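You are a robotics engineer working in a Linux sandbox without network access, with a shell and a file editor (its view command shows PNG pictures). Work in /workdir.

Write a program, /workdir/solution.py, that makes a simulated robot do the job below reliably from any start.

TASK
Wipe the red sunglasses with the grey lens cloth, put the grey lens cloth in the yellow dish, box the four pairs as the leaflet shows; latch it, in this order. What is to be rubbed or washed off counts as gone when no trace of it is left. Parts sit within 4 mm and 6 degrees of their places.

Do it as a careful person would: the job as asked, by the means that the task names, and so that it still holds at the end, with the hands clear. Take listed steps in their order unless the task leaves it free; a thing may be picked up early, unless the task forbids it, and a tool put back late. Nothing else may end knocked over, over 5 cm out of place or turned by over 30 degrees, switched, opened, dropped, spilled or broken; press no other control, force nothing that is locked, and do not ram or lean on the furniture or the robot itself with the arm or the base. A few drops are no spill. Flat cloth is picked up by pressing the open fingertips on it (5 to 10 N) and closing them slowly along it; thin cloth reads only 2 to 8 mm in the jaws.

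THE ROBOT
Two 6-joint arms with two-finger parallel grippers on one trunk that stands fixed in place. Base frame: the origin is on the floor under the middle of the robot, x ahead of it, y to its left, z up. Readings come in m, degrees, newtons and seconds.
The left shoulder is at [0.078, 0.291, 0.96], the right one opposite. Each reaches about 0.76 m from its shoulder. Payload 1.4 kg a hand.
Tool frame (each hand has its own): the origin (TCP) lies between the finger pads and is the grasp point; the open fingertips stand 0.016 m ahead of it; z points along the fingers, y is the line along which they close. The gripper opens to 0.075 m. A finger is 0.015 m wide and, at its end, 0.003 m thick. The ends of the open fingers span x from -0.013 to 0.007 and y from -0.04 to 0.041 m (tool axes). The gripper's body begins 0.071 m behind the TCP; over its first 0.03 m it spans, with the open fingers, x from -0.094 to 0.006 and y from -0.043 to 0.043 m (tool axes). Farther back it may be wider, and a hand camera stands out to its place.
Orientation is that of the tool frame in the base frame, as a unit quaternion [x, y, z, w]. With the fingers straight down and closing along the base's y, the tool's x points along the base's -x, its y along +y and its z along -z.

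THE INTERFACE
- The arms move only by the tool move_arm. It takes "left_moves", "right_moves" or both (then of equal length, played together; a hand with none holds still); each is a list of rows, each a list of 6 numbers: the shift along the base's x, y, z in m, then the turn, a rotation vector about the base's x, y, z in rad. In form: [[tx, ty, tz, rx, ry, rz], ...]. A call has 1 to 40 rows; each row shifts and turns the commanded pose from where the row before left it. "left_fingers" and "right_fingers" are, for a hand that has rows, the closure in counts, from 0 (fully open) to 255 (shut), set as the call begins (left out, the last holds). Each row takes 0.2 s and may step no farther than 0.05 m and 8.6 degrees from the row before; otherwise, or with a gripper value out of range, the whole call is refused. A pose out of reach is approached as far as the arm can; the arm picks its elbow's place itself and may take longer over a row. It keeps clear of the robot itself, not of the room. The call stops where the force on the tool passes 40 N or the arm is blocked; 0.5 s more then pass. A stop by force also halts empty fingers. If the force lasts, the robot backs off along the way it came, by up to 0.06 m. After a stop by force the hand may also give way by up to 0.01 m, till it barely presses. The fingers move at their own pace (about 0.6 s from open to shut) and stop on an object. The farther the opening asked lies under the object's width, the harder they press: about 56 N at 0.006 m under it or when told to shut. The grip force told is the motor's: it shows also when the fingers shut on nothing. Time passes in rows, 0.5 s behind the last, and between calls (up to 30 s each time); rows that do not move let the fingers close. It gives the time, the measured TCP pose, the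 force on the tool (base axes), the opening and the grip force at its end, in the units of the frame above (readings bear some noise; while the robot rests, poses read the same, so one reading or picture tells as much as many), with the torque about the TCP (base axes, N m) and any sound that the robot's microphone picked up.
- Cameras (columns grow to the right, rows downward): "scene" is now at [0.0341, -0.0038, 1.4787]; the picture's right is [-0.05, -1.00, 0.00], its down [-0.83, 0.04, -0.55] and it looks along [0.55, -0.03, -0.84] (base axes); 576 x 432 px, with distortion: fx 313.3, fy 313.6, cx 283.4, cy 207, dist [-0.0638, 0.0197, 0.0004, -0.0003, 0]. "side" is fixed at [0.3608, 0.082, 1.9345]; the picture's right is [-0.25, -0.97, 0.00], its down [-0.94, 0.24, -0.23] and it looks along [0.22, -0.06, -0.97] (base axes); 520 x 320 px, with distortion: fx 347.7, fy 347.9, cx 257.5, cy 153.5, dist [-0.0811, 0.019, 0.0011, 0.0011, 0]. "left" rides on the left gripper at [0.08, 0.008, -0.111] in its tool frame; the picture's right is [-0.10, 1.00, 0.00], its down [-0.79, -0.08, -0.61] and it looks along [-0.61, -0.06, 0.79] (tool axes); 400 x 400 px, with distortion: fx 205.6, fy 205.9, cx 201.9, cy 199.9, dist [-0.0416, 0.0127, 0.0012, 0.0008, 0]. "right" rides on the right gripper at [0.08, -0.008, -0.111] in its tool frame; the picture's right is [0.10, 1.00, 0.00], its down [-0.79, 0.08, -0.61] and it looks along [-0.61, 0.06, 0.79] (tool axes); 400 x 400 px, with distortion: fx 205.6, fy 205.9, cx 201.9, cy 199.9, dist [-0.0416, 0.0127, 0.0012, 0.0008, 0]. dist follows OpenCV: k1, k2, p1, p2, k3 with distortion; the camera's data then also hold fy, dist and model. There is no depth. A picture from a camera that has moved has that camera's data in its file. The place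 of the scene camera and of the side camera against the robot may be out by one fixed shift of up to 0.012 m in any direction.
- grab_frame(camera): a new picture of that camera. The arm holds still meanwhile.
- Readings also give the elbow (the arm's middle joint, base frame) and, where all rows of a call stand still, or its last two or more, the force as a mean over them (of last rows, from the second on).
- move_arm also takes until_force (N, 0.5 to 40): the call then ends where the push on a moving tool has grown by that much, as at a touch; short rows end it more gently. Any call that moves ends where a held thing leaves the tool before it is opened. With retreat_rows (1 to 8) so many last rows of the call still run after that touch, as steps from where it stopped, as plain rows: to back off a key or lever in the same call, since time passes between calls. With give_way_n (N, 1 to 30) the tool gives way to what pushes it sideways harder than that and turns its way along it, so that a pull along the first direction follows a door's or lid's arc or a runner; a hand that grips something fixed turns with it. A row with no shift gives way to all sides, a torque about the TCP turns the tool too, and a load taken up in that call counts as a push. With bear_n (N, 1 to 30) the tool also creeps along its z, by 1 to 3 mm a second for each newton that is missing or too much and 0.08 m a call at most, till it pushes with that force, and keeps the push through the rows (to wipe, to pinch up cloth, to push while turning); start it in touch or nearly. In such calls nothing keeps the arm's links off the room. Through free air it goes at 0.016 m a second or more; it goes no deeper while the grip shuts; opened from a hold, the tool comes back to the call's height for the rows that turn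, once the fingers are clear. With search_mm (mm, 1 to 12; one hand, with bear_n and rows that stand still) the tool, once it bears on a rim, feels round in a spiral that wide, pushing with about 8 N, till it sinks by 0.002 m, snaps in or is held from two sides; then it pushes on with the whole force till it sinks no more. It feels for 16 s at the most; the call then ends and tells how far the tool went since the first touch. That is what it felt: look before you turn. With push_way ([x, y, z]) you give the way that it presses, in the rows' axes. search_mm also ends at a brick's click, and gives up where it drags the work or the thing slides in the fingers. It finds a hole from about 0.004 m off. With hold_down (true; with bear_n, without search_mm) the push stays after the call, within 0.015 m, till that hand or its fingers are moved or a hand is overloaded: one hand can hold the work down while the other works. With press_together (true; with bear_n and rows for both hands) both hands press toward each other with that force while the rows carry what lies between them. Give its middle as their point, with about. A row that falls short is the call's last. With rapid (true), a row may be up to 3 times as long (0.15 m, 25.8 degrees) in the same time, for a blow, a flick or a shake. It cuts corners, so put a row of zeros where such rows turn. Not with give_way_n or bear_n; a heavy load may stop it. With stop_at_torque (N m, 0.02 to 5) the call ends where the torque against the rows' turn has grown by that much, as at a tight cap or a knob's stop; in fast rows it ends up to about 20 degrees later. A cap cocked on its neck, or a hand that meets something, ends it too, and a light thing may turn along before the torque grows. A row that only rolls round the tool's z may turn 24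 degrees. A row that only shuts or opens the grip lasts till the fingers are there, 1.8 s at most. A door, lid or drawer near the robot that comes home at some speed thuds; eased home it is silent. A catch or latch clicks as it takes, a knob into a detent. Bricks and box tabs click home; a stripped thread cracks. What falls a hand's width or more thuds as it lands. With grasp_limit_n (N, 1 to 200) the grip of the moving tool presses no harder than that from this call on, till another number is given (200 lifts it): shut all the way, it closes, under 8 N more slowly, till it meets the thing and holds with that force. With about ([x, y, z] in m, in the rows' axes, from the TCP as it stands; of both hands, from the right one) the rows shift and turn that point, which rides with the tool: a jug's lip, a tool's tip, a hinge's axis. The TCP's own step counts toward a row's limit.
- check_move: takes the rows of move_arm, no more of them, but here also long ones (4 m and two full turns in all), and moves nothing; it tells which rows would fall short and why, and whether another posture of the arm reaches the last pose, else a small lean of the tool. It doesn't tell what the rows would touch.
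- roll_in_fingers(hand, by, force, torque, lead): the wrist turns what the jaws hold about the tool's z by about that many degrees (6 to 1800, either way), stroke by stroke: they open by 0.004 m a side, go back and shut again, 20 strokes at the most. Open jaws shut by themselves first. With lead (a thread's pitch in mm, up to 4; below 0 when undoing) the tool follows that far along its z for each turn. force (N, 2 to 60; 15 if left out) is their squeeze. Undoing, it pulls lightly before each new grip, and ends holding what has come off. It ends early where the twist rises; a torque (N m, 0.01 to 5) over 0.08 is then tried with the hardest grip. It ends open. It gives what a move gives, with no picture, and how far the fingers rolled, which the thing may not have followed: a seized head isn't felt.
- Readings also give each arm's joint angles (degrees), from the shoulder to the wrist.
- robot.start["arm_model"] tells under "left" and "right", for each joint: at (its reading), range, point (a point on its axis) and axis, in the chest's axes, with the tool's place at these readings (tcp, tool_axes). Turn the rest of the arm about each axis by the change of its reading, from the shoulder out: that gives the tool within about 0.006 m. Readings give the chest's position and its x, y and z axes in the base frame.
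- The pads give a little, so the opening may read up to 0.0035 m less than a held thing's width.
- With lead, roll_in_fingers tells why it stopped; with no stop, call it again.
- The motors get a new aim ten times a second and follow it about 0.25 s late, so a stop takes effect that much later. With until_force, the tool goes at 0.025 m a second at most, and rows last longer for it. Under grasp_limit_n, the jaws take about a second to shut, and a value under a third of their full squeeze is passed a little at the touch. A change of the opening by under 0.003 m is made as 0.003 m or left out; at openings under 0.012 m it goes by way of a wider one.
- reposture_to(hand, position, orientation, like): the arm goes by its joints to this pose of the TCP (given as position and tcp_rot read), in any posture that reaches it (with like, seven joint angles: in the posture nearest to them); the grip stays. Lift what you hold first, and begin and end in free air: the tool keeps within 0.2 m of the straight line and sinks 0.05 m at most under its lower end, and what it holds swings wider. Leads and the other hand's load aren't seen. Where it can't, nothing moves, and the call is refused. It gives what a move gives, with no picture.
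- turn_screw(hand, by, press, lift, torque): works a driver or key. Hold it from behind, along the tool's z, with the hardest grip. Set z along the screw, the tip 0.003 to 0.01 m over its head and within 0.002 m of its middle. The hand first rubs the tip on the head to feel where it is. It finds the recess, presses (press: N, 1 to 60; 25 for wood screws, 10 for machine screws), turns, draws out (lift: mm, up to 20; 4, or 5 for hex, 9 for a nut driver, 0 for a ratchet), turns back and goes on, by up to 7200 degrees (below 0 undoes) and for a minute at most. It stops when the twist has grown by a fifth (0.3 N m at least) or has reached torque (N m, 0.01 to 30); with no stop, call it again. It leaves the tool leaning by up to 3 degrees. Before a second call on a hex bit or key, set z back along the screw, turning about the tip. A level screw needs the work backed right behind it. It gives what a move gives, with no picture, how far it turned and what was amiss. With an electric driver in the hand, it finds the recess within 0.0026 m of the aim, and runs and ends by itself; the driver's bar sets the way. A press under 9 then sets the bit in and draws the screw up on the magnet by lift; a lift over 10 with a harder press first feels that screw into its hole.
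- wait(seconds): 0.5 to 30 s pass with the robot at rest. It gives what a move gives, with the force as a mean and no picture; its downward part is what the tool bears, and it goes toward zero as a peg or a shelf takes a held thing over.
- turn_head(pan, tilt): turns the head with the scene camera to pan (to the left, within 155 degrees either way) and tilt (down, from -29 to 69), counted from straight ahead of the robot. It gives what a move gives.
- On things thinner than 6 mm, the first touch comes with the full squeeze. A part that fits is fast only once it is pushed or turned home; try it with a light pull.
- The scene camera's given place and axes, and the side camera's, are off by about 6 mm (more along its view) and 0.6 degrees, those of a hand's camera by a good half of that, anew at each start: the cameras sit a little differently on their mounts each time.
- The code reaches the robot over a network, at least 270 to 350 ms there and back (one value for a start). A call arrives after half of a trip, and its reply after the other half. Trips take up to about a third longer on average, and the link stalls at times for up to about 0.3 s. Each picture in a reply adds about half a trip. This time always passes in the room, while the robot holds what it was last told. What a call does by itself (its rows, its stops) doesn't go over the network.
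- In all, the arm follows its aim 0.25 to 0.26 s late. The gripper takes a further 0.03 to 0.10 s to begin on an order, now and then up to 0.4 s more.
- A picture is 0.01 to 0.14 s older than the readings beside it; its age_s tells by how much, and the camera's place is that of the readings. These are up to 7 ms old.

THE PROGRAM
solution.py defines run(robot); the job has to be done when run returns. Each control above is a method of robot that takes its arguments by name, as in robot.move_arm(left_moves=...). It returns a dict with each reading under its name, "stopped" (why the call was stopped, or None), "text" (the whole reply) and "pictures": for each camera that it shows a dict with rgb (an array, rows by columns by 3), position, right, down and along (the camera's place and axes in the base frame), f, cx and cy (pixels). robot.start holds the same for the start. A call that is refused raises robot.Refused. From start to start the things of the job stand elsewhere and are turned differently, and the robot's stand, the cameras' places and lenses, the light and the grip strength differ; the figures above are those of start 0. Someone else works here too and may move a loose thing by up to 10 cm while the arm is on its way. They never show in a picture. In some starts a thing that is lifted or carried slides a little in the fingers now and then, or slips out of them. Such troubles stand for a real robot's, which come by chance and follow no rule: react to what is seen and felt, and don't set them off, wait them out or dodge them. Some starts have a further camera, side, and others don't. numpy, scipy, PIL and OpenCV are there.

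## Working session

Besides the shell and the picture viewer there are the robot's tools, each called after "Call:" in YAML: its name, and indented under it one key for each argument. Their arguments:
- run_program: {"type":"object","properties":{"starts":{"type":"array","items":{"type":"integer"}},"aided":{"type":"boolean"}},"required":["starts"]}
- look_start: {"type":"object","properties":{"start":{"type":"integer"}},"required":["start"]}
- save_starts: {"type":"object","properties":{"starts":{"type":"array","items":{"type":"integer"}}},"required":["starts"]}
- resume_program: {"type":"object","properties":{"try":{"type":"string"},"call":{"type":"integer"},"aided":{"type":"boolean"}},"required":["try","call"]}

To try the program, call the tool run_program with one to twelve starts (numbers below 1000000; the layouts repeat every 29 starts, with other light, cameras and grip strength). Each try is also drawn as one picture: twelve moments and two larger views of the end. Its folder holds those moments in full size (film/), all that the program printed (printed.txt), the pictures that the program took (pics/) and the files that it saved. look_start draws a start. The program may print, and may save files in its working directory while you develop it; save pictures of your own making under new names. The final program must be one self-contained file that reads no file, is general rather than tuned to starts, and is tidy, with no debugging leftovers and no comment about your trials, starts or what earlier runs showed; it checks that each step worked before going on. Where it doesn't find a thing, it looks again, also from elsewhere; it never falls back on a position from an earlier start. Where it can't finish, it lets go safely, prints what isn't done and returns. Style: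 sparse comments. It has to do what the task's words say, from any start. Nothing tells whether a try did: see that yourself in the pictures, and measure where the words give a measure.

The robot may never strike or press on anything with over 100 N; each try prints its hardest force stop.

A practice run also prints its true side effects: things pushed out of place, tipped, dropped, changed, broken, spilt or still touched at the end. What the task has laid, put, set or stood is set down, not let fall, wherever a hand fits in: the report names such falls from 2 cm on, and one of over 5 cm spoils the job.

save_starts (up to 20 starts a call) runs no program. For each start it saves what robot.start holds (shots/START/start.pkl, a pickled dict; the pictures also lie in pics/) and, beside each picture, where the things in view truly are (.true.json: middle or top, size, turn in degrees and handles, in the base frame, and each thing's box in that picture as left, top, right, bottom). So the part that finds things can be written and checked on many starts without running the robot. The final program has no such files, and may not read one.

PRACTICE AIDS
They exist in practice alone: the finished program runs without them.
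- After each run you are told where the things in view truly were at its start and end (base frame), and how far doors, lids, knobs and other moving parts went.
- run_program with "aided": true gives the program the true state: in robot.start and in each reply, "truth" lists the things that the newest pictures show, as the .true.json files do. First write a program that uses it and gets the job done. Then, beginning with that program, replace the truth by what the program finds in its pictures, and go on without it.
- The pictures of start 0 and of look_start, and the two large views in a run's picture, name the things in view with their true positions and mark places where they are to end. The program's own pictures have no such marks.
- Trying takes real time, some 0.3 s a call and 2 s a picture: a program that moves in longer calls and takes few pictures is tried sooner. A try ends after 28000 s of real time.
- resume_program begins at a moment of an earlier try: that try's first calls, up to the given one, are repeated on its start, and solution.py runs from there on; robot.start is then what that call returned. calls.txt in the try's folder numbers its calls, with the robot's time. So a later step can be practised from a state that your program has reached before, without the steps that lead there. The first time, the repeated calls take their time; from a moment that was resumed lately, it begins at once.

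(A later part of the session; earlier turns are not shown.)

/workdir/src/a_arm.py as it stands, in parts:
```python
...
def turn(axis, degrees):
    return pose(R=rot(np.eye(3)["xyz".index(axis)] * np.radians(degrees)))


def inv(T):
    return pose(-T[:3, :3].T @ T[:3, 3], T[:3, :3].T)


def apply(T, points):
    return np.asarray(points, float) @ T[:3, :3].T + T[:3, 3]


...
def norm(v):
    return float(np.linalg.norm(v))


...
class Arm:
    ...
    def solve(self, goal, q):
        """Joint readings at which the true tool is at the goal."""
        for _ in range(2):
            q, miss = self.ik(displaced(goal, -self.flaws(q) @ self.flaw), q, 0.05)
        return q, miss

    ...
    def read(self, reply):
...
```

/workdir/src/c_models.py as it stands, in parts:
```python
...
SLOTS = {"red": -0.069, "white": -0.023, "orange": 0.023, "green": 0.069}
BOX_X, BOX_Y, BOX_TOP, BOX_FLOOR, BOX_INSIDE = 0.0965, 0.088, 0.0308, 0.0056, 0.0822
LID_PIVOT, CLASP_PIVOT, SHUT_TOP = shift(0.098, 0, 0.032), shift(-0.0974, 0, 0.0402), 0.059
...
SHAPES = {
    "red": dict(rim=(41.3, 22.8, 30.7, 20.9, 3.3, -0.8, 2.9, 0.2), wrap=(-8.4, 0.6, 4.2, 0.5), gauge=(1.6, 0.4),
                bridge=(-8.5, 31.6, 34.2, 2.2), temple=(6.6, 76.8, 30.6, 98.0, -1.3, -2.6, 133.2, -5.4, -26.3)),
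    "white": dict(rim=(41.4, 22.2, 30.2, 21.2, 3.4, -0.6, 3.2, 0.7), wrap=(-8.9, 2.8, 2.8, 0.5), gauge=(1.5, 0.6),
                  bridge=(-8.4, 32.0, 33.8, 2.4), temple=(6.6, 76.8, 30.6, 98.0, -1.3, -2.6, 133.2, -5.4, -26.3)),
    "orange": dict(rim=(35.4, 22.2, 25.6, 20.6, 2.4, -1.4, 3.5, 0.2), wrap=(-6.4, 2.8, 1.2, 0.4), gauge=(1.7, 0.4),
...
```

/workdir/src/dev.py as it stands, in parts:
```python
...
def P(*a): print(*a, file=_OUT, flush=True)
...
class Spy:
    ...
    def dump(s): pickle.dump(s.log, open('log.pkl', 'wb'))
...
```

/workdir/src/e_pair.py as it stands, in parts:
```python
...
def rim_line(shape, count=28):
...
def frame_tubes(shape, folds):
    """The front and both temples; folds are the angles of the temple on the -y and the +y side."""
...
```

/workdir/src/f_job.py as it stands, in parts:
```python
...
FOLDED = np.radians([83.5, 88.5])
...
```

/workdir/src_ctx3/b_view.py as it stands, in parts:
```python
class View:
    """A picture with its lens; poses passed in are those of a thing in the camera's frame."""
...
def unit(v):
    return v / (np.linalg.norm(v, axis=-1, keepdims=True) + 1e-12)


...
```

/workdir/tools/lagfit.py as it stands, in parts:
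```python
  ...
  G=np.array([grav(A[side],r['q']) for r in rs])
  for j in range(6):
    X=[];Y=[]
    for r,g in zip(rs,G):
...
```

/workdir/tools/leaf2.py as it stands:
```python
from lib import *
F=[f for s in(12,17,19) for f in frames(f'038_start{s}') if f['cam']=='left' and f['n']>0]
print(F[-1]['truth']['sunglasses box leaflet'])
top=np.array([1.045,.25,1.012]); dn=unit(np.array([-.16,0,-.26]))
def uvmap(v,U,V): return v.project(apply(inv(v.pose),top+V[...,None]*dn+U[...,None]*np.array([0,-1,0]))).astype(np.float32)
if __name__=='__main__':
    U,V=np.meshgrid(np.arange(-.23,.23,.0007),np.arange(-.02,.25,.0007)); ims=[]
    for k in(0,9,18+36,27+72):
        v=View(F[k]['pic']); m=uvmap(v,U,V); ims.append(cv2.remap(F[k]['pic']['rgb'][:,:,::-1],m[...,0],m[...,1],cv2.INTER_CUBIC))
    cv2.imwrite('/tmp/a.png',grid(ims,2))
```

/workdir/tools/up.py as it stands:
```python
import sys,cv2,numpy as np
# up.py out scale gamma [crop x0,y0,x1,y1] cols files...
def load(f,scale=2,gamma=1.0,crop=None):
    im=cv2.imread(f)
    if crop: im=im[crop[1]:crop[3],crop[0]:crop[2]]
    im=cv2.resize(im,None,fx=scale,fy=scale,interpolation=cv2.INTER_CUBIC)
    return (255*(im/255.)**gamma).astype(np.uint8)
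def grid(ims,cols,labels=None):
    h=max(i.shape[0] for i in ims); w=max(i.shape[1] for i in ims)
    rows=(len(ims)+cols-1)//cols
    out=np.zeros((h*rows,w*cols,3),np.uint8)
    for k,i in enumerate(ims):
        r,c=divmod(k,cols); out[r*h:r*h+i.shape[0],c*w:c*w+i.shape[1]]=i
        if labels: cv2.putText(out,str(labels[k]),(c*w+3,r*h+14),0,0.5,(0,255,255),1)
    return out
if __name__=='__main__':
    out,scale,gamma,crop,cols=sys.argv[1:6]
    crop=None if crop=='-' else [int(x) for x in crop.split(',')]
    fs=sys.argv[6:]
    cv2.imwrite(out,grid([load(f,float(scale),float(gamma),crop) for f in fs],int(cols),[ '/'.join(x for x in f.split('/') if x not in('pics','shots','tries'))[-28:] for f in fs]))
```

```bash
cd /workdir && cat tools/lib.py && cat > tools/leaf3.py <<'E'
from leaf2 import *
import pickle
cent={1:(-.135,.035),2:(-0.008,0.035),3:(0.125,0.03),4:(-0.128,0.118),5:(-0.005,0.118)}
res=.0002; out={}; ims=[]
for p,(u,v) in cent.items():
    U,V=np.meshgrid(np.arange(u-.04,u+.04,res),np.arange(v-.04,v+.04,res))
    L=[]
    for f in F:
        vw=View(f['pic']); m=uvmap(vw,U,V)
        if m.min()<3 or m.max()>396: continue
        im=cv2.remap(f['pic']['rgb'][:,:,::-1].astype(np.float32),m[...,0],m[...,1],cv2.INTER_CUBIC)
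        sc=np.linalg.norm(m[0,-1]-m[0,0])*np.linalg.norm(m[-1,0]-m[0,0])
        g=im.mean(2)
        dark=(g<.35*np.percentile(g,90)).mean()
        L.append((sc,dark,im,m,f))
    if not L: continue
    dm=min(l[1] for l in L)
    L=[l for l in L if l[1]<dm+.06]
    L.sort(key=lambda l:-l[0]); print(p,len(L),[int(l[0]**.5) for l in L])
    out[p]=L
    ims.append(np.clip(L[0][2]*255/np.percentile(L[0][2],99),0,255).astype(np.uint8))
cv2.imwrite('/tmp/a.png',grid(ims,3))
E
cd tools && python3 leaf3.py
```

```text
import sys,pickle,json,glob
sys.path.insert(0,'/workdir/tools')
for _f in sorted(glob.glob('/workdir/src/?_*.py')): exec(compile(open(_f).read(),_f,'exec'))
from up import grid
np.set_printoptions(precision=4,suppress=True,linewidth=200)
def mm(v): return (np.asarray(v)*1000).round(1)
def fmt(e): return '%s mm %s deg'%(mm(e[:3]),np.degrees(e[3:6]).round(2))
class Fake:
    def __init__(s,start):
        s.start=start
        if 'arm_model' not in start: s.start=dict(start,arm_model=pickle.load(open('/workdir/shots/0/start.pkl','rb'))['arm_model'])
def frames(run):
    log=pickle.load(open(f'/workdir/runs/{run}/log.pkl','rb')); last=None; truth={}
    for e in log:
        if 'left_position' in e: last=e
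        for t in e.get('truth') or []: truth[t['name']]=dict(t,n=e['n'])
        for c,p in (e.get('pictures') or {}).items():
            yield dict(n=e['n'],cam=c,pic=p,read=last,start=log[0],truth=dict(truth))
def canvas(rgb,s=2,g=0.7):
    im=cv2.resize(np.clip(rgb,0,255).astype(np.uint8)[:,:,::-1],None,fx=s,fy=s,interpolation=cv2.INTER_CUBIC)
    return (255*(im/255.)**g).astype(np.uint8)
def dots(im,uv,s=2,col=(0,255,0),r=0):
    for u,v in np.reshape(uv,(-1,2)):
        if np.isfinite(u+v) and abs(u)+abs(v)<1e4: cv2.circle(im,(int((u+.5)*s),int((v+.5)*s)),r,col,-1)
class U(pickle.Unpickler):
    def persistent_load(s,n): return globals()[n]
def state(path): return U(open('/workdir/runs/'+path,'rb')).load()[1]
{'name': 'sunglasses box leaflet', 'centre': [1.039, 0.25, 0.883], 'size': [0.42, 0.193, 0.265], 'yaw': -90.0, 'tilt': 0, 'foot_top_z': [0.75, 1.015], 'n': 79}
1 27 [44, 43, 43, 43, 42, 42, 42, 42, 42, 42, 42, 42, 42, 42, 42, 42, 42, 42, 42, 41, 41, 41, 41, 41, 41, 41, 41]
2 27 [64, 62, 61, 61, 61, 60, 60, 60, 60, 60, 60, 60, 60, 60, 60, 60, 59, 59, 59, 59, 58, 58, 58, 58, 58, 58, 57]
3 27 [54, 54, 54, 53, 53, 53, 53, 52, 52, 52, 52, 52, 52, 52, 52, 51, 51, 51, 51, 51, 51, 51, 50, 50, 50, 50, 50]
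4 27 [54, 53, 52, 52, 52, 52, 52, 52, 51, 51, 51, 51, 51, 51, 51, 51, 51, 51, 50, 50, 50, 50, 49, 49, 49, 49, 49]
5 6 [77, 74, 74, 74, 74, 73]
```

View /tmp/a.png

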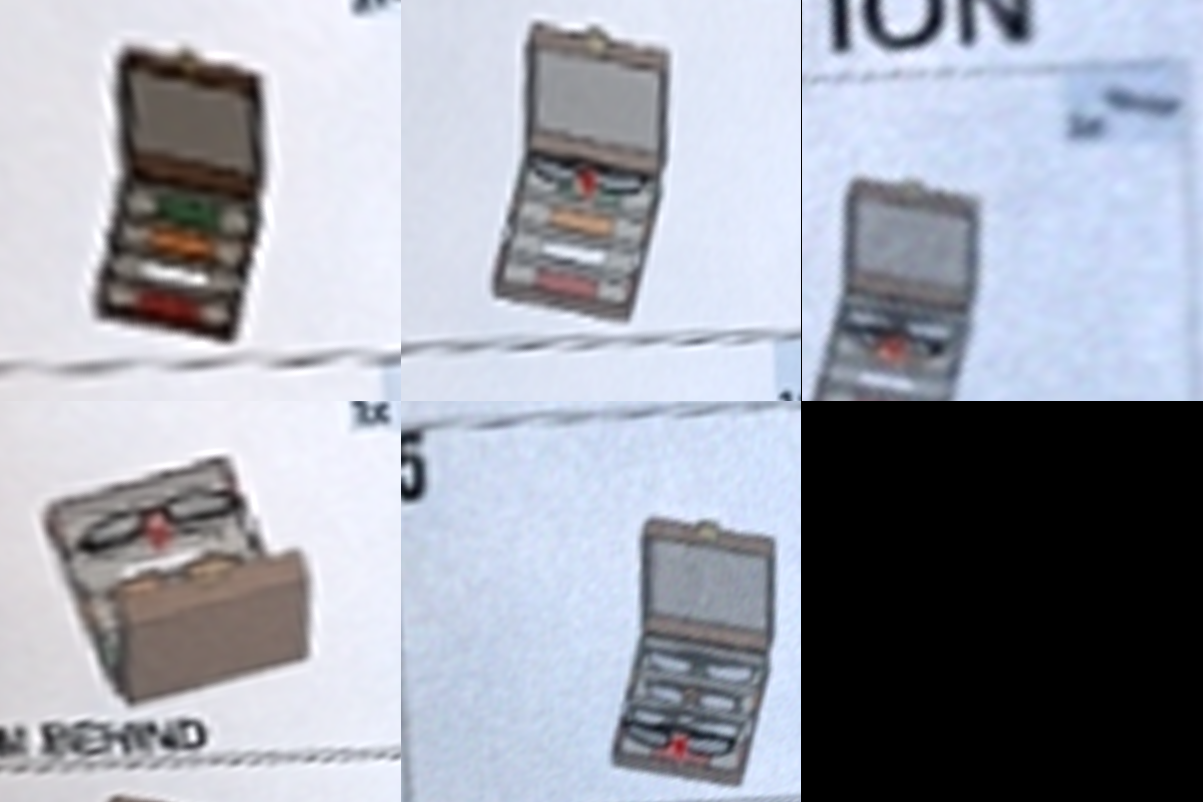

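```bash
cd /workdir && cat > tools/leaf3.py <<'E'
from leaf2 import *
import pickle
cent={1:(-.138,.034),2:(-0.012,0.03),3:(0.105,0.054),5:(0.014,0.128)}
res=.0001; out={}; ims=[]
for p,(u,v) in cent.items():
    U,V=np.meshgrid(np.arange(u-.026,u+.026,res),np.arange(v-.036,v+.036,res))
    U2,V2=np.meshgrid(np.arange(u-.05,u+.05,res*4),np.arange(v-.06,v+.06,res*4))
    L=[]
    for f in F:
        vw=View(f['pic']); m=uvmap(vw,U,V)
        if m.min()<3 or m.max()>396: continue
        src=f['pic']['rgb'][:,:,::-1].astype(np.float32)
        im=cv2.remap(src,m[...,0],m[...,1],cv2.INTER_CUBIC)
        sc=np.linalg.norm(m[0,-1]-m[0,0])*np.linalg.norm(m[-1,0]-m[0,0])
        g=im.mean(2); dark=(g<.35*np.percentile(g,90)).mean()
        if dark<.13: L.append((sc,dark,im,vw,src))
    L.sort(key=lambda l:-l[0]); ref=L[0][2].mean(2); acc=[]; obs=[]
    for sc,dark,im,vw,src in L:
        m=uvmap(vw,U2,V2); big=cv2.remap(src,m[...,0],m[...,1],cv2.INTER_CUBIC).mean(2)
        r=cv2.matchTemplate(big,ref[::4,::4].copy(),cv2.TM_CCOEFF_NORMED); j,i=np.unravel_index(r.argmax(),r.shape)
        du,dv=U2[j,i]-U[0,0],V2[j,i]-V[0,0]
        m=uvmap(vw,U+du,V+dv); im=cv2.remap(src,m[...,0],m[...,1],cv2.INTER_CUBIC)
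        try: c,W=cv2.findTransformECC(ref,im.mean(2),np.eye(2,3,dtype=np.float32),cv2.MOTION_AFFINE,(3,60,1e-5),None,5)
        except Exception: continue
        if c<.96: continue
        m=cv2.warpAffine(m,W,ref.shape[::-1],flags=cv2.INTER_LINEAR+cv2.WARP_INVERSE_MAP,borderMode=cv2.BORDER_REPLICATE)
        im=cv2.remap(src,m[...,0],m[...,1],cv2.INTER_LANCZOS4); w=np.percentile(im.reshape(-1,3),75,axis=0)
        acc.append(im/w); obs.append((sc,m,src/w))
    print(p,len(L),len(acc),[int(o[0]**.5) for o in obs])
    w=np.array([o[0] for o in obs])**3
    a=np.average(acc,axis=0,weights=w).astype(np.float32); out[p]=(a,obs)
    s=a+1.5*(a-cv2.GaussianBlur(a,(0,0),8))
    ims.append(np.clip(s*270,0,255).astype(np.uint8)[:715,:515])
pickle.dump({p:o[0] for p,o in out.items()},open('/tmp/leaf.pkl','wb'))
cv2.imwrite('/tmp/a.png',grid(ims[1:],3))
E
cd tools && python3 leaf3.py
```

```text
{'name': 'sunglasses box leaflet', 'centre': [1.039, 0.25, 0.883], 'size': [0.42, 0.193, 0.265], 'yaw': -90.0, 'tilt': 0, 'foot_top_z': [0.75, 1.015], 'n': 79}
1 9 9 [32, 32, 32, 32, 32, 32, 32, 31, 31]
2 27 27 [48, 47, 46, 46, 46, 46, 46, 45, 45, 45, 45, 45, 45, 45, 45, 45, 45, 45, 45, 44, 44, 44, 44, 44, 44, 44, 43]
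3 9 9 [44, 43, 42, 42, 42, 42, 41, 41, 41]
5 3 3 [65, 65, 63]
```

View /tmp/a.png

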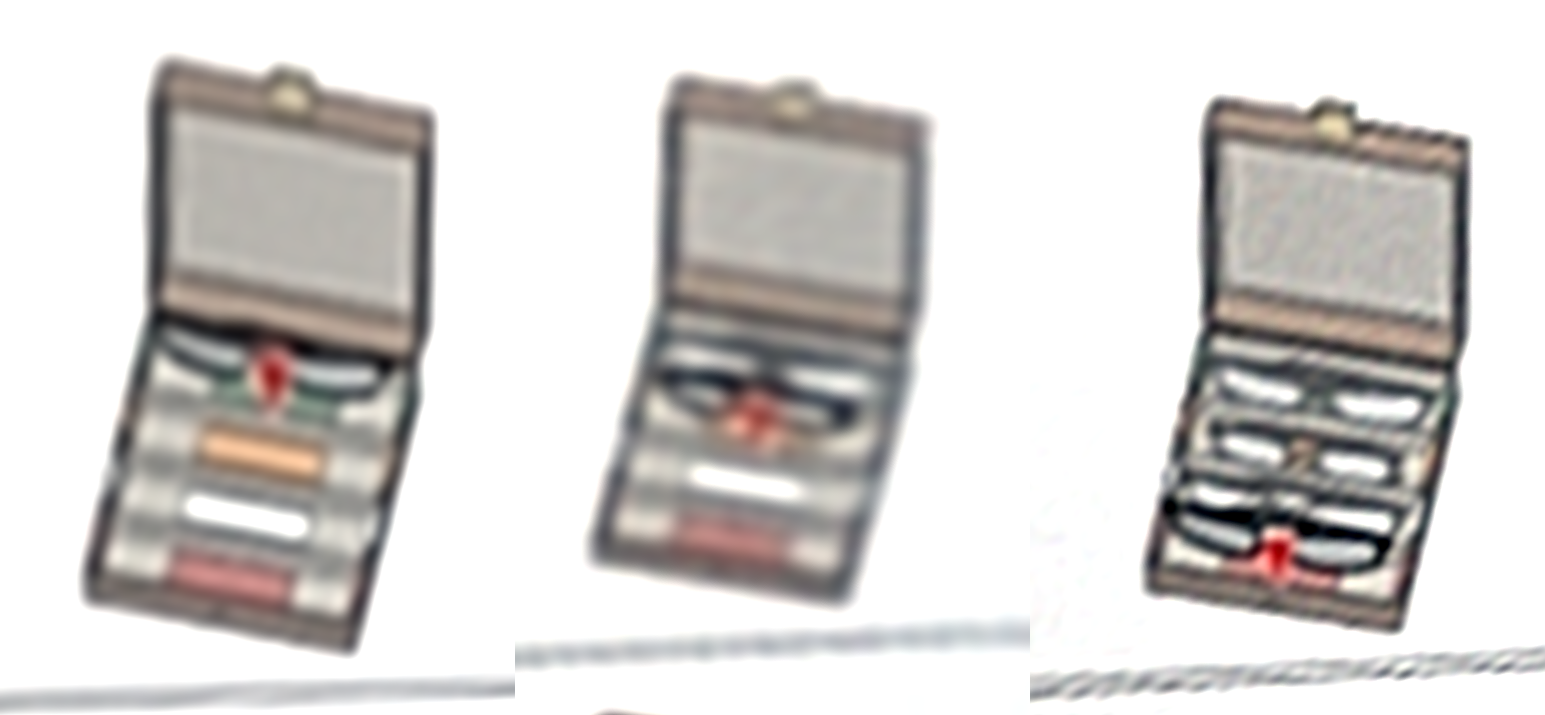

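```bash
cd /workdir && nproc && cat > tools/leaf4.py <<'E'
from lib import *
import pickle
D=pickle.load(open('/tmp/leaf.pkl','rb'))
X,Y=BOX_X,BOX_Y
def render(az,el,lid,div,seats,lift,S=1500,N=(520,760)):
    a,e=np.radians([az,el])
    d=np.array([np.cos(e)*np.cos(a),np.cos(e)*np.sin(a),-np.sin(e)]); r=np.array([np.sin(a),-np.cos(a),0]); dn=np.cross(d,r)
    c=np.array([0.03,0,.09]); u,v=np.meshgrid((np.arange(N[0])-N[0]/2)/S,(np.arange(N[1])-N[1]/2)/S)
    O=(c+u[...,None]*r+v[...,None]*dn).astype(np.float32)
    Z=np.full(u.shape,9.,np.float32); C=np.zeros(u.shape,int); Nn=np.zeros(u.shape,int)
    def box(b,cl,T=np.eye(4),k=0):
        o=apply(inv(T),O).astype(np.float32) if k else O; dd=(T[:3,:3].T@d).astype(np.float32); b=np.array(b,np.float32)
        t0,t1=(b[:3]-o)/dd,(b[3:]-o)/dd; lo=np.minimum(t0,t1); en=lo.max(-1); ok=(en<np.maximum(t0,t1).min(-1))&(en<Z)
        ax=lo.argmax(-1)[ok]; Z[ok]=en[ok]; C[ok]=cl*3+ax; Nn[ok]=1+ax+3*k
    box([-X,-Y,0,X,Y,.005],1)
    for s in(-1,1):
        box([s*.0945-.002,-Y,0,s*.0945+.002,Y,.0305],1); box([-X,s*.086-.002,0,X,s*.086+.002,.0305],1)
    box([-.0925,-.084,0,.0925,.084,.0053],2)
    for x in(-.046,0,.046): box([x-.001,-.084,0,x+.001,.084,div],3)
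    for i,x in enumerate(SLOTS.values()):
        box([x-.016,-.04,0,x+.016,.04,.0056],4+i)
        for s in(-1,1): box([x-.014,s*.085-.0028,.0096,x+.014,s*.085+.0028,.0308],4+i)
    T=LID_PIVOT@turn('y',lid)@inv(LID_PIVOT)
    box([-X,-Y,.055,X,Y,.059],8,T,1); box([-.0925,-.084,.054,.0925,.084,.056],9,T,1)
    for s in(-1,1):
        box([s*.0945-.002,-Y,.032,s*.0945+.002,Y,.059],8,T,1); box([-X,s*.086-.002,.032,X,s*.086+.002,.059],8,T,1)
    def cloud(p,cl,nn):
        q=p-c; i,j,z=np.round(q@r*S+N[0]/2).astype(int),np.round(q@dn*S+N[1]/2).astype(int),q@d
        o=np.argsort(-z); i,j,z=i[o],j[o],z[o]; ok=z<Z[j,i]; Z[j[ok],i[ok]]=z[ok]; C[j[ok],i[ok]]=cl*3; Nn[j[ok],i[ok]]=nn
    for k,(col,s) in enumerate(seats.items()):
        new=k==len(seats)-1; o=np.array([SLOTS[col]+s,0,BOX_FLOOR+lift*new]); L,Fp=CL[col]
        cloud(L+o,10+2*new,20+k); cloud(Fp+o,11+2*new,30+k)
    E=np.zeros(Z.shape,np.float32)
    for ax in(0,1):
        m=(np.roll(Nn,1,ax)!=Nn)|(np.abs(np.roll(Z,1,ax)-Z)>.006); E[m|np.roll(m,-1,ax)]=1
    return C,cv2.distanceTransform((E==0).astype(np.uint8),cv2.DIST_L2,5)
CL={}
rg=np.random.default_rng(0)
for col,sh in SHAPES.items():
    rim=rim_line(sh,400)/1000; m=rim.mean(0); L=np.concatenate([m+s*(rim-m) for s in np.linspace(0,1,100)]); L=np.r_[L,L*[1,-1,1]]
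    t=frame_tubes(sh,FOLDED); P=t[:,None,:3]+rg.uniform(-1,1,(len(t),900,1))*t[:,None,3:6]+unit(rg.normal(size=(len(t),900,3)))*t[:,None,[6,6,7]]
    CL[col]=(L,P.reshape(-1,3))
def layers(C,dist,w,blur):
    line=np.clip(w-dist,0,1); ls=[line]+[((C==k)*(1-line)).astype(np.float32) for k in np.unique(C)]
    ls=[l for l in ls if l.sum()>150]
    return np.stack([cv2.GaussianBlur(l,(0,0),blur) for l in ls],-1)
def compare(p,Ls,A,full=False):
    im=D[p][30:670:4,50:480:4]; x,y=np.meshgrid(np.arange(50,480,4.)-260,np.arange(30,670,4.)-360)
    Y_=im.reshape(-1,3); A=np.array(A,float)
    def samp(I,A):
        mx,my=(260+A[0]*x+A[1]*y+A[2]).astype(np.float32),(380+A[3]*x+A[4]*y+A[5]).astype(np.float32)
        return np.stack([cv2.remap(np.ascontiguousarray(I[...,k]),mx,my,cv2.INTER_LINEAR,borderMode=cv2.BORDER_REPLICATE) for k in range(I.shape[2])],-1).reshape(-1,I.shape[2])
    for it in range(4):
        M=samp(Ls,A); col=np.linalg.solve(M.T@M+.3*np.eye(M.shape[1]),M.T@(Y_-.5))+.5; I=(Ls@(col-.5)+.5).astype(np.float32)
        gy,gx=np.gradient(I,axis=(0,1))
        for _ in range(4):
            a,b=samp(gx,A),samp(gy,A); xx,yy=x.reshape(-1,1),y.reshape(-1,1)
            J=np.stack([a*xx,a*yy,a,b*xx,b*yy,b],-1).reshape(-1,6); res=(Y_-samp(I,A)).ravel(); A=A+np.linalg.lstsq(J,res,rcond=None)[0]
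    return (res@res,A,samp(I,A).reshape(im.shape),im) if full else (res@res,A)
ORDER=['green','orange','white','red']
def cost(p,q,A,full=False):
    seats={c:q[c] for c in ORDER[:p-1]}
    return compare(p,layers(*render(q['az'],q['el'],q['lid'],q['div'],seats,q['lift']),q['w'],q['blur']),A,full)
if __name__=='__main__':
    p=int(sys.argv[1]); s={2:.97,3:1.08,5:1.08}[p]; A=[s,-.06*s,0,.06*s,s,{2:0,3:20,5:-8}[p]]
    q=dict(az=15,el=58,lid=103,div=.025,lift=.03,w=2.5,blur=5,green=-.003,orange=-.003,white=-.003,red=-.003)
    for b in(14,9,6): c,A=cost(p,dict(q,blur=b),A)
    st=dict(el=2,lid=2,az=1,w=.7,blur=.7,div=.004,lift=.006,**{c:.003 for c in ORDER[:p-1]})
    for rnd in range(5):
        for k,h in st.items():
            h*=.8**rnd; c0,A=cost(p,q,A); cm,cp=(cost(p,dict(q,**{k:q[k]+s*h}),A)[0] for s in(-1,1))
            q[k]+=h*(np.clip(.5*(cm-cp)/(cm-2*c0+cp),-1.5,1.5) if cm-2*c0+cp>0 else np.sign(cm-cp))
        print(p,round(c0,1),{k:round(float(v),4) for k,v in q.items()},flush=True)
    c,A,m,im=cost(p,q,A,True); pickle.dump((q,A),open(f'/tmp/leaf{p}.pkl','wb'))
    cv2.imwrite(f'/tmp/l{p}.png',cv2.resize(np.clip(np.c_['1',im,m]*255,0,255).astype(np.uint8),None,fx=3,fy=3,interpolation=cv2.INTER_CUBIC))
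E
cd tools && (for p in 2 3 5; do OMP_NUM_THREADS=1 timeout 550 python3 leaf4.py $p > /tmp/l$p.txt 2>&1 & done; wait; cat /tmp/l[235].txt; python3 up.py /tmp/a.png 1 1 - 2 /tmp/l2.png /tmp/l3.png /tmp/l5.png)
```

```text
2
2 62.5 {'az': 15.4345, 'el': 59.1351, 'lid': 102.151, 'div': 0.0248, 'lift': 0.0274, 'w': 2.1145, 'blur': 6.05, 'green': -0.0032, 'orange': -0.003, 'white': -0.003, 'red': -0.003}
2 59.7 {'az': 15.2632, 'el': 58.6061, 'lid': 101.6487, 'div': 0.0265, 'lift': 0.0271, 'w': 1.2745, 'blur': 6.4295, 'green': -0.0033, 'orange': -0.003, 'white': -0.003, 'red': -0.003}
2 59.7 {'az': 15.0683, 'el': 58.3833, 'lid': 101.3245, 'div': 0.0274, 'lift': 0.0268, 'w': 1.0261, 'blur': 6.4511, 'green': -0.0033, 'orange': -0.003, 'white': -0.003, 'red': -0.003}
2 59.0 {'az': 14.5563, 'el': 58.1863, 'lid': 100.9811, 'div': 0.0285, 'lift': 0.0268, 'w': 0.6677, 'blur': 6.5291, 'green': -0.0034, 'orange': -0.003, 'white': -0.003, 'red': -0.003}
2 58.5 {'az': 14.831, 'el': 58.0069, 'lid': 100.5534, 'div': 0.0285, 'lift': 0.0266, 'w': 0.6278, 'blur': 6.4909, 'green': -0.0034, 'orange': -0.003, 'white': -0.003, 'red': -0.003}
3 119.2 {'az': 15.9424, 'el': 59.6749, 'lid': 102.7588, 'div': 0.027, 'lift': 0.0253, 'w': 2.294, 'blur': 6.05, 'green': -0.0064, 'orange': -0.0032, 'white': -0.003, 'red': -0.003}
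3 111.7 {'az': 16.7679, 'el': 59.9988, 'lid': 101.9939, 'div': 0.0259, 'lift': 0.0247, 'w': 2.1882, 'blur': 6.89, 'green': -0.01, 'orange': -0.0037, 'white': -0.003, 'red': -0.003}
3 108.1 {'az': 16.677, 'el': 60.2887, 'lid': 101.733, 'div': 0.0253, 'lift': 0.0244, 'w': 1.5162, 'blur': 7.562, 'green': -0.0099, 'orange': -0.0038, 'white': -0.003, 'red': -0.003}
3 107.0 {'az': 17.189, 'el': 60.1999, 'lid': 101.5165, 'div': 0.025, 'lift': 0.0242, 'w': 1.4166, 'blur': 8.0996, 'green': -0.0103, 'orange': -0.004, 'white': -0.003, 'red': -0.003}
3 106.8 {'az': 16.8089, 'el': 60.2101, 'lid': 101.6045, 'div': 0.0248, 'lift': 0.0244, 'w': 1.2484, 'blur': 8.373, 'green': -0.0103, 'orange': -0.004, 'white': -0.003, 'red': -0.003}
5 113.8 {'az': 15.7627, 'el': 57.9502, 'lid': 102.9184, 'div': 0.029, 'lift': 0.0321, 'w': 1.6345, 'blur': 5.1769, 'green': -0.0043, 'orange': -0.0075, 'white': -0.0053, 'red': -0.0044}
5 104.9 {'az': 15.3754, 'el': 58.3972, 'lid': 102.5664, 'div': 0.0293, 'lift': 0.0331, 'w': 1.6634, 'blur': 5.281, 'green': -0.0058, 'orange': -0.0091, 'white': -0.006, 'red': -0.0048}
5 101.6 {'az': 15.4998, 'el': 58.6856, 'lid': 102.1448, 'div': 0.0272, 'lift': 0.0334, 'w': 1.5741, 'blur': 5.2975, 'green': -0.007, 'orange': -0.0098, 'white': -0.0064, 'red': -0.0051}
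5 100.5 {'az': 15.5209, 'el': 58.8888, 'lid': 101.8359, 'div': 0.027, 'lift': 0.0338, 'w': 1.5142, 'blur': 5.2064, 'green': -0.0078, 'orange': -0.0102, 'white': -0.0066, 'red': -0.0052}
5 100.4 {'az': 15.5121, 'el': 58.955, 'lid': 101.5937, 'div': 0.0266, 'lift': 0.0338, 'w': 1.4693, 'blur': 5.1939, 'green': -0.0082, 'orange': -0.0104, 'white': -0.0068, 'red': -0.0052}
```

View /tmp/a.png

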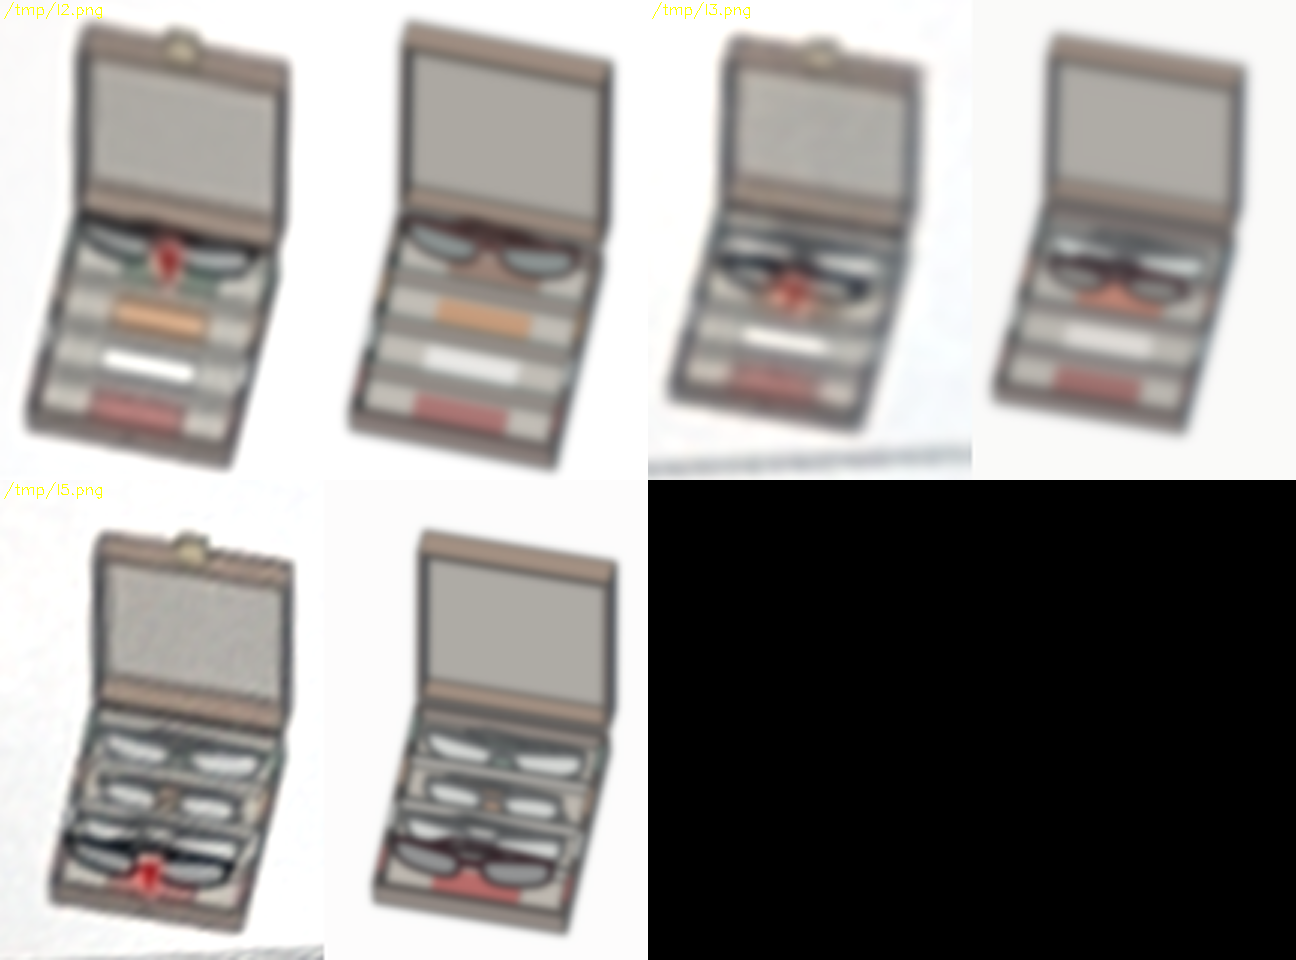

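```bash
cd /workdir && cat exp/leaf.py; cat b.sh; grep -v '!' runs/038_start12/out.txt | head -20; cd tools; python3 -c "
from leaf2 import *
for k in (0,9,18,22,27): print(F[k]['pic']['position'],F[k]['pic']['along'],F[k]['read']['left_joint angles'])
cv2.imwrite('/tmp/a.png',grid([F[k]['pic']['rgb'][:,:,::-1].copy() for k in (4,13,22,31,22+36,22+72)],3))
"
```

```text
def run(robot):
    r=Spy(robot)
    try:
        J=Job(r); A=J.left; J.park(A); A.go(hand([.45,.35,1.1],0,60),hand([.65,.33,1.1],0,90),width=0); rng=np.random.default_rng(1)
        for q in ([8,67,29,-16,64,27],[0,72,33,-25,52,-99],[0,60,40,-20,80,0],[-3,77,26,-17,90,86],[-4,70,41,-27,114,89]):
            q=np.radians(q); A.follow(np.linspace(A.q,q,15))
            for i in range(9 if q[5] else 0):
                A.follow([q+np.radians([0,0,0,2,2,2.5])*rng.uniform(-1,1,6)],hold=4); J.picture('left')
    except Exception: P(traceback.format_exc())
    finally: r.dump()
#!/bin/sh
cd /workdir; cat src/?_*.py src/dev.py exp/$1.py > solution.py; python3 -c "import ast;ast.parse(open('solution.py').read())"
{'name': 'sunglasses box leaflet', 'centre': [1.039, 0.25, 0.883], 'size': [0.42, 0.193, 0.265], 'yaw': -90.0, 'tilt': 0, 'foot_top_z': [0.75, 1.015], 'n': 79}
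[0.6739 0.1447 0.994 ] [ 0.6887 -0.2574  0.6777] [8.1, 67.2, 0.0, 29.4, -14.7, 63.3, 26.7]
[0.7686 0.3643 1.084 ] [ 0.3019 -0.946  -0.1184] [0.1, 72.5, 0.0, 33.1, -23.1, 53.7, -99.2]
[0.7221 0.2108 1.0224] [0.7595 0.6306 0.1596] [-3.1, 77.1, 0.0, 25.4, -17.9, 88.8, 87.5]
[0.7243 0.208  1.015 ] [0.7509 0.6501 0.1163] [-2.8, 76.9, 0.0, 26.8, -16.7, 90.5, 88.3]
[0.7563 0.2553 1.0294] [0.4115 0.9057 0.1019] [-3.9, 70.2, 0.0, 41.2, -27.9, 113.6, 91.0]
```

View /tmp/a.png

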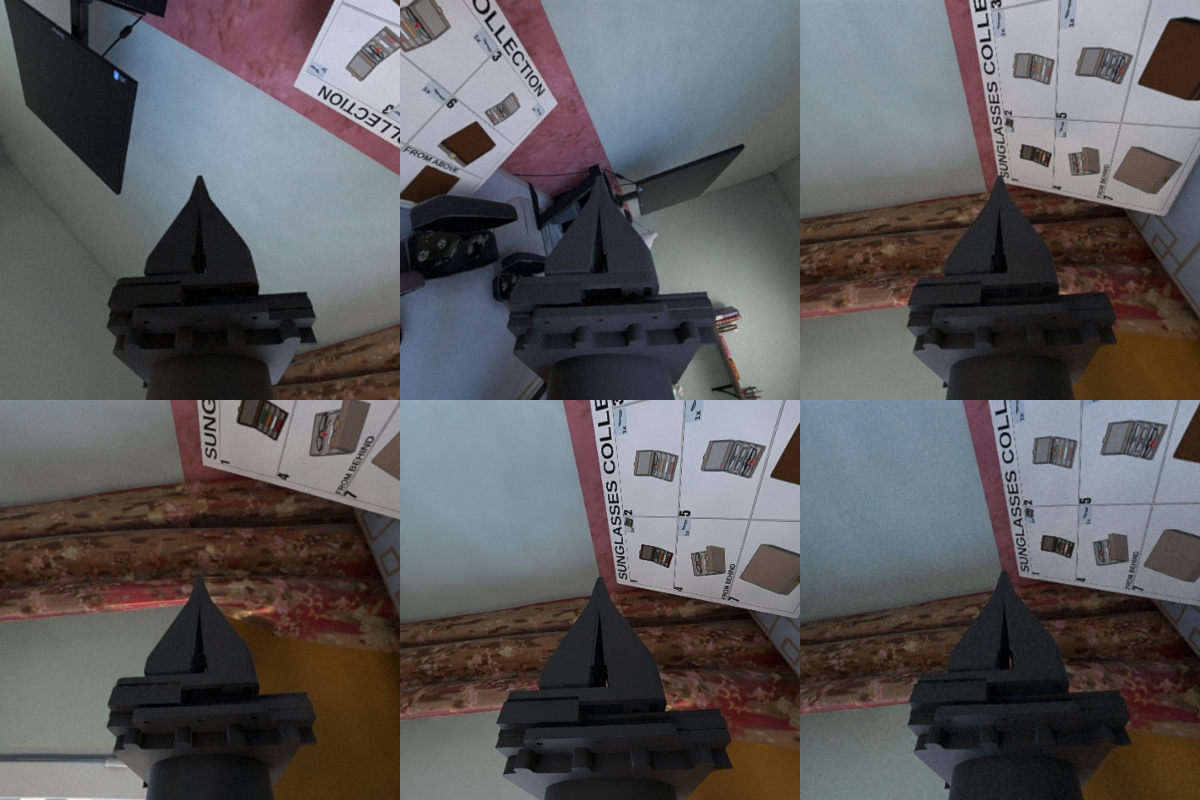

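```bash
cd /workdir/tools && python3 - <<'E'
s=open('leaf3.py').read()
s=s.replace("if m.min()<3 or m.max()>396: continue","if m[100:-100,100:-100].min()<2 or m[100:-100,100:-100].max()>397: continue")
s=s.replace("cv2.INTER_CUBIC)","cv2.INTER_CUBIC,borderMode=cv2.BORDER_REPLICATE)").replace("cv2.INTER_LANCZOS4)","cv2.INTER_LANCZOS4,borderMode=cv2.BORDER_REPLICATE)")
s=s.replace("np.eye(2,3,dtype=np.float32),cv2.MOTION_AFFINE","np.eye(3,dtype=np.float32),cv2.MOTION_HOMOGRAPHY").replace("cv2.warpAffine","cv2.warpPerspective")
s=s.replace("1:(-.138,.034),","1:(-.138,.034),4:(-.132,.114),").replace("u-.026,u+.026","u-.026-.01*(p==4),u+.026+.01*(p==4)").replace("[:715,:515]","[:715,100*(p==4):515+100*(p==4)]").replace("ims[1:],3","ims[1:],4")
open('leaf3.py','w').write(s)
E
python3 leaf3.py
```

```text
{'name': 'sunglasses box leaflet', 'centre': [1.039, 0.25, 0.883], 'size': [0.42, 0.193, 0.265], 'yaw': -90.0, 'tilt': 0, 'foot_top_z': [0.75, 1.015], 'n': 79}
1 11 11 [53, 53, 32, 32, 32, 32, 32, 32, 32, 31, 31]
4 35 1 [75]
2 27 27 [48, 47, 46, 46, 46, 46, 46, 45, 45, 45, 45, 45, 45, 45, 45, 45, 45, 45, 45, 44, 44, 44, 44, 44, 44, 44, 43]
3 9 9 [44, 43, 42, 42, 42, 42, 41, 41, 41]
5 11 11 [69, 69, 69, 68, 68, 68, 66, 65, 65, 64, 63]
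```

View /tmp/a.png

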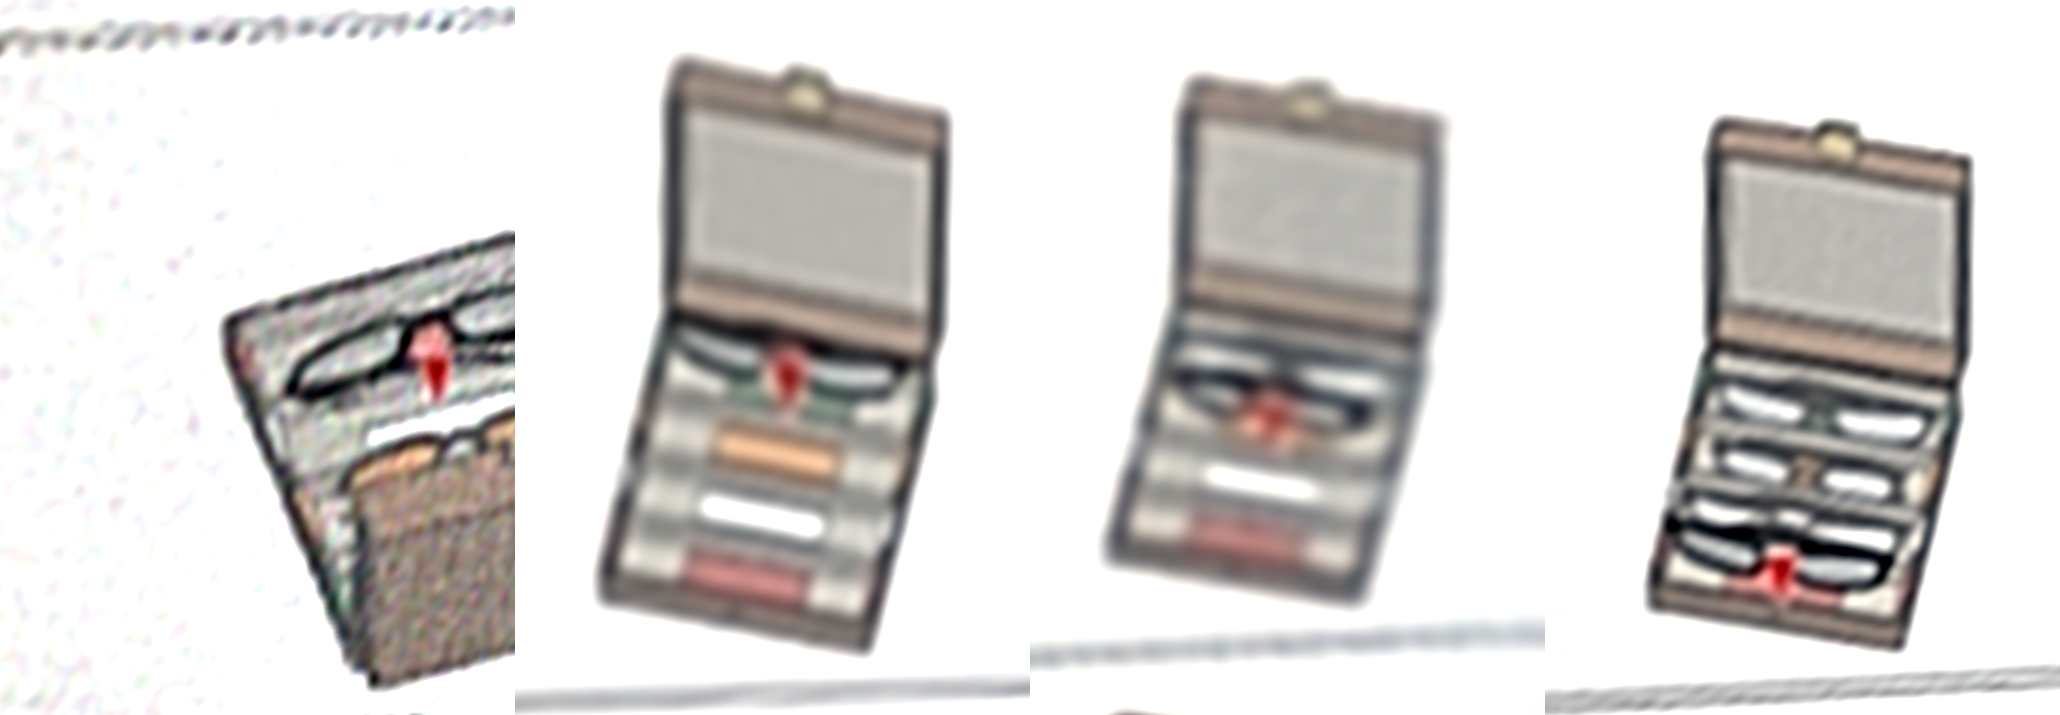

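```bash
cd /workdir/tools && python3 - <<'E'
s=open('leaf4.py').read()
a=s.index('def compare'); b=s.index("ORDER=")
s=s[:a]+'''MASK={2:[(272,380,30,45),(292,90,40,32)],3:[(245,420,30,40),(280,100,36,30)],5:[(236,572,24,38),(292,142,36,28)]}
def compare(p,Ls,A,full=False):
    im=D[p][30:680:4,50:480:4]; x,y=np.meshgrid(np.arange(50,480,4.)-260,np.arange(30,680,4.)-360)
    Y_=im.reshape(-1,3); A=np.array(A,float); W=np.ones(x.shape)
    for u,v,a,b in MASK[p]: W[(abs(x+260-u)<a)&(abs(y+360-v)<b)]=0
    fg=ndimage.binary_opening(im.mean(2)<.8,iterations=3); W*=ndimage.binary_dilation(ndimage.binary_fill_holes(fg),iterations=5); W=W.reshape(-1,1)
    def samp(I,A):
        w=1+1e-3*(A[6]*x+A[7]*y)
        mx,my=(260+(A[0]*x+A[1]*y+A[2])/w).astype(np.float32),(380+(A[3]*x+A[4]*y+A[5])/w).astype(np.float32)
        return np.stack([cv2.remap(np.ascontiguousarray(I[...,k]),mx,my,cv2.INTER_LINEAR,borderMode=cv2.BORDER_REPLICATE) for k in range(I.shape[2])],-1).reshape(-1,I.shape[2])
    for it in range(4):
        M=samp(Ls,A)*W; col=np.linalg.solve(M.T@M+.3*np.eye(M.shape[1]),M.T@(Y_-.5))+.5; I=(Ls@(col-.5)+.5).astype(np.float32)
        gy,gx=np.gradient(I,axis=(0,1))
        for _ in range(4):
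            a,b=samp(gx,A)*W,samp(gy,A)*W; xx,yy=x.reshape(-1,1),y.reshape(-1,1); h=-1e-3*(a*xx+b*yy)*A[0]
            J=np.stack([a*xx,a*yy,a,b*xx,b*yy,b,h*xx,h*yy],-1).reshape(-1,8); res=((Y_-samp(I,A))*W).ravel(); A=A+np.linalg.lstsq(J,res,rcond=None)[0]
    return (res@res,A,samp(I,A).reshape(im.shape),im,res.reshape(im.shape)) if full else (res@res,A)
'''+s[b:]
s=s.replace("{2:0,3:20,5:-8}[p]]","{2:0,3:20,5:-25}[p],0,0]").replace("c,A,m,im=","c,A,m,im,res=").replace("np.c_['1',im,m]","np.c_['1',im,m,.5+2*res]").replace("lid=103","lid=101").replace("w=2.5","w=1.6").replace("range(5):\n        for k,h","range(6):\n        for k,h")
s=s.replace("return np.stack([cv2.GaussianBlur(l,(0,0),blur) for l in ls],-1)","return np.stack([(1+sharp)*cv2.GaussianBlur(l,(0,0),blur)-sharp*cv2.GaussianBlur(l,(0,0),2*blur) for l in ls],-1)").replace("dist,w,blur)","dist,w,blur,sharp)").replace("q['blur']),A","q['blur'],q['sharp']),A").replace("blur=5,","blur=6,sharp=.3,").replace("blur=.7,","blur=.7,sharp=.2,")
open('leaf4.py','w').write(s)
E
(for p in 2 3 5; do OMP_NUM_THREADS=1 timeout 560 python3 leaf4.py $p > /tmp/l$p.txt 2>&1 & done; wait; tail -qn2 /tmp/l[235].txt; python3 up.py /tmp/a.png 1 1 - 1 /tmp/l2.png /tmp/l3.png /tmp/l5.png)
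```

```text
2 31.8 {'az': 14.3209, 'el': 57.3651, 'lid': 98.6208, 'div': 0.0259, 'lift': 0.0274, 'w': 1.7143, 'blur': 6.9986, 'sharp': 0.3074, 'green': -0.0031, 'orange': -0.003, 'white': -0.003, 'red': -0.003}
2 31.2 {'az': 14.0991, 'el': 57.1322, 'lid': 98.1977, 'div': 0.0262, 'lift': 0.0271, 'w': 1.6438, 'blur': 6.9925, 'sharp': 0.327, 'green': -0.0032, 'orange': -0.003, 'white': -0.003, 'red': -0.003}
3 19.5 {'az': 15.1863, 'el': 58.6433, 'lid': 99.7411, 'div': 0.024, 'lift': 0.0227, 'w': 1.9667, 'blur': 8.3794, 'sharp': 0.0574, 'green': -0.0104, 'orange': -0.0045, 'white': -0.003, 'red': -0.003}
3 18.1 {'az': 15.1558, 'el': 58.4085, 'lid': 99.1457, 'div': 0.0229, 'lift': 0.0223, 'w': 1.6083, 'blur': 8.8702, 'sharp': 0.1639, 'green': -0.0109, 'orange': -0.0049, 'white': -0.003, 'red': -0.003}
5 36.4 {'az': 14.6403, 'el': 57.9688, 'lid': 99.8967, 'div': 0.0277, 'lift': 0.033, 'w': 1.7573, 'blur': 5.9274, 'sharp': 0.5154, 'green': -0.0067, 'orange': -0.0097, 'white': -0.0065, 'red': -0.0051}
5 35.5 {'az': 14.621, 'el': 58.0145, 'lid': 99.484, 'div': 0.0266, 'lift': 0.033, 'w': 1.7496, 'blur': 5.9529, 'sharp': 0.5491, 'green': -0.0075, 'orange': -0.0101, 'white': -0.0068, 'red': -0.0053}
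```

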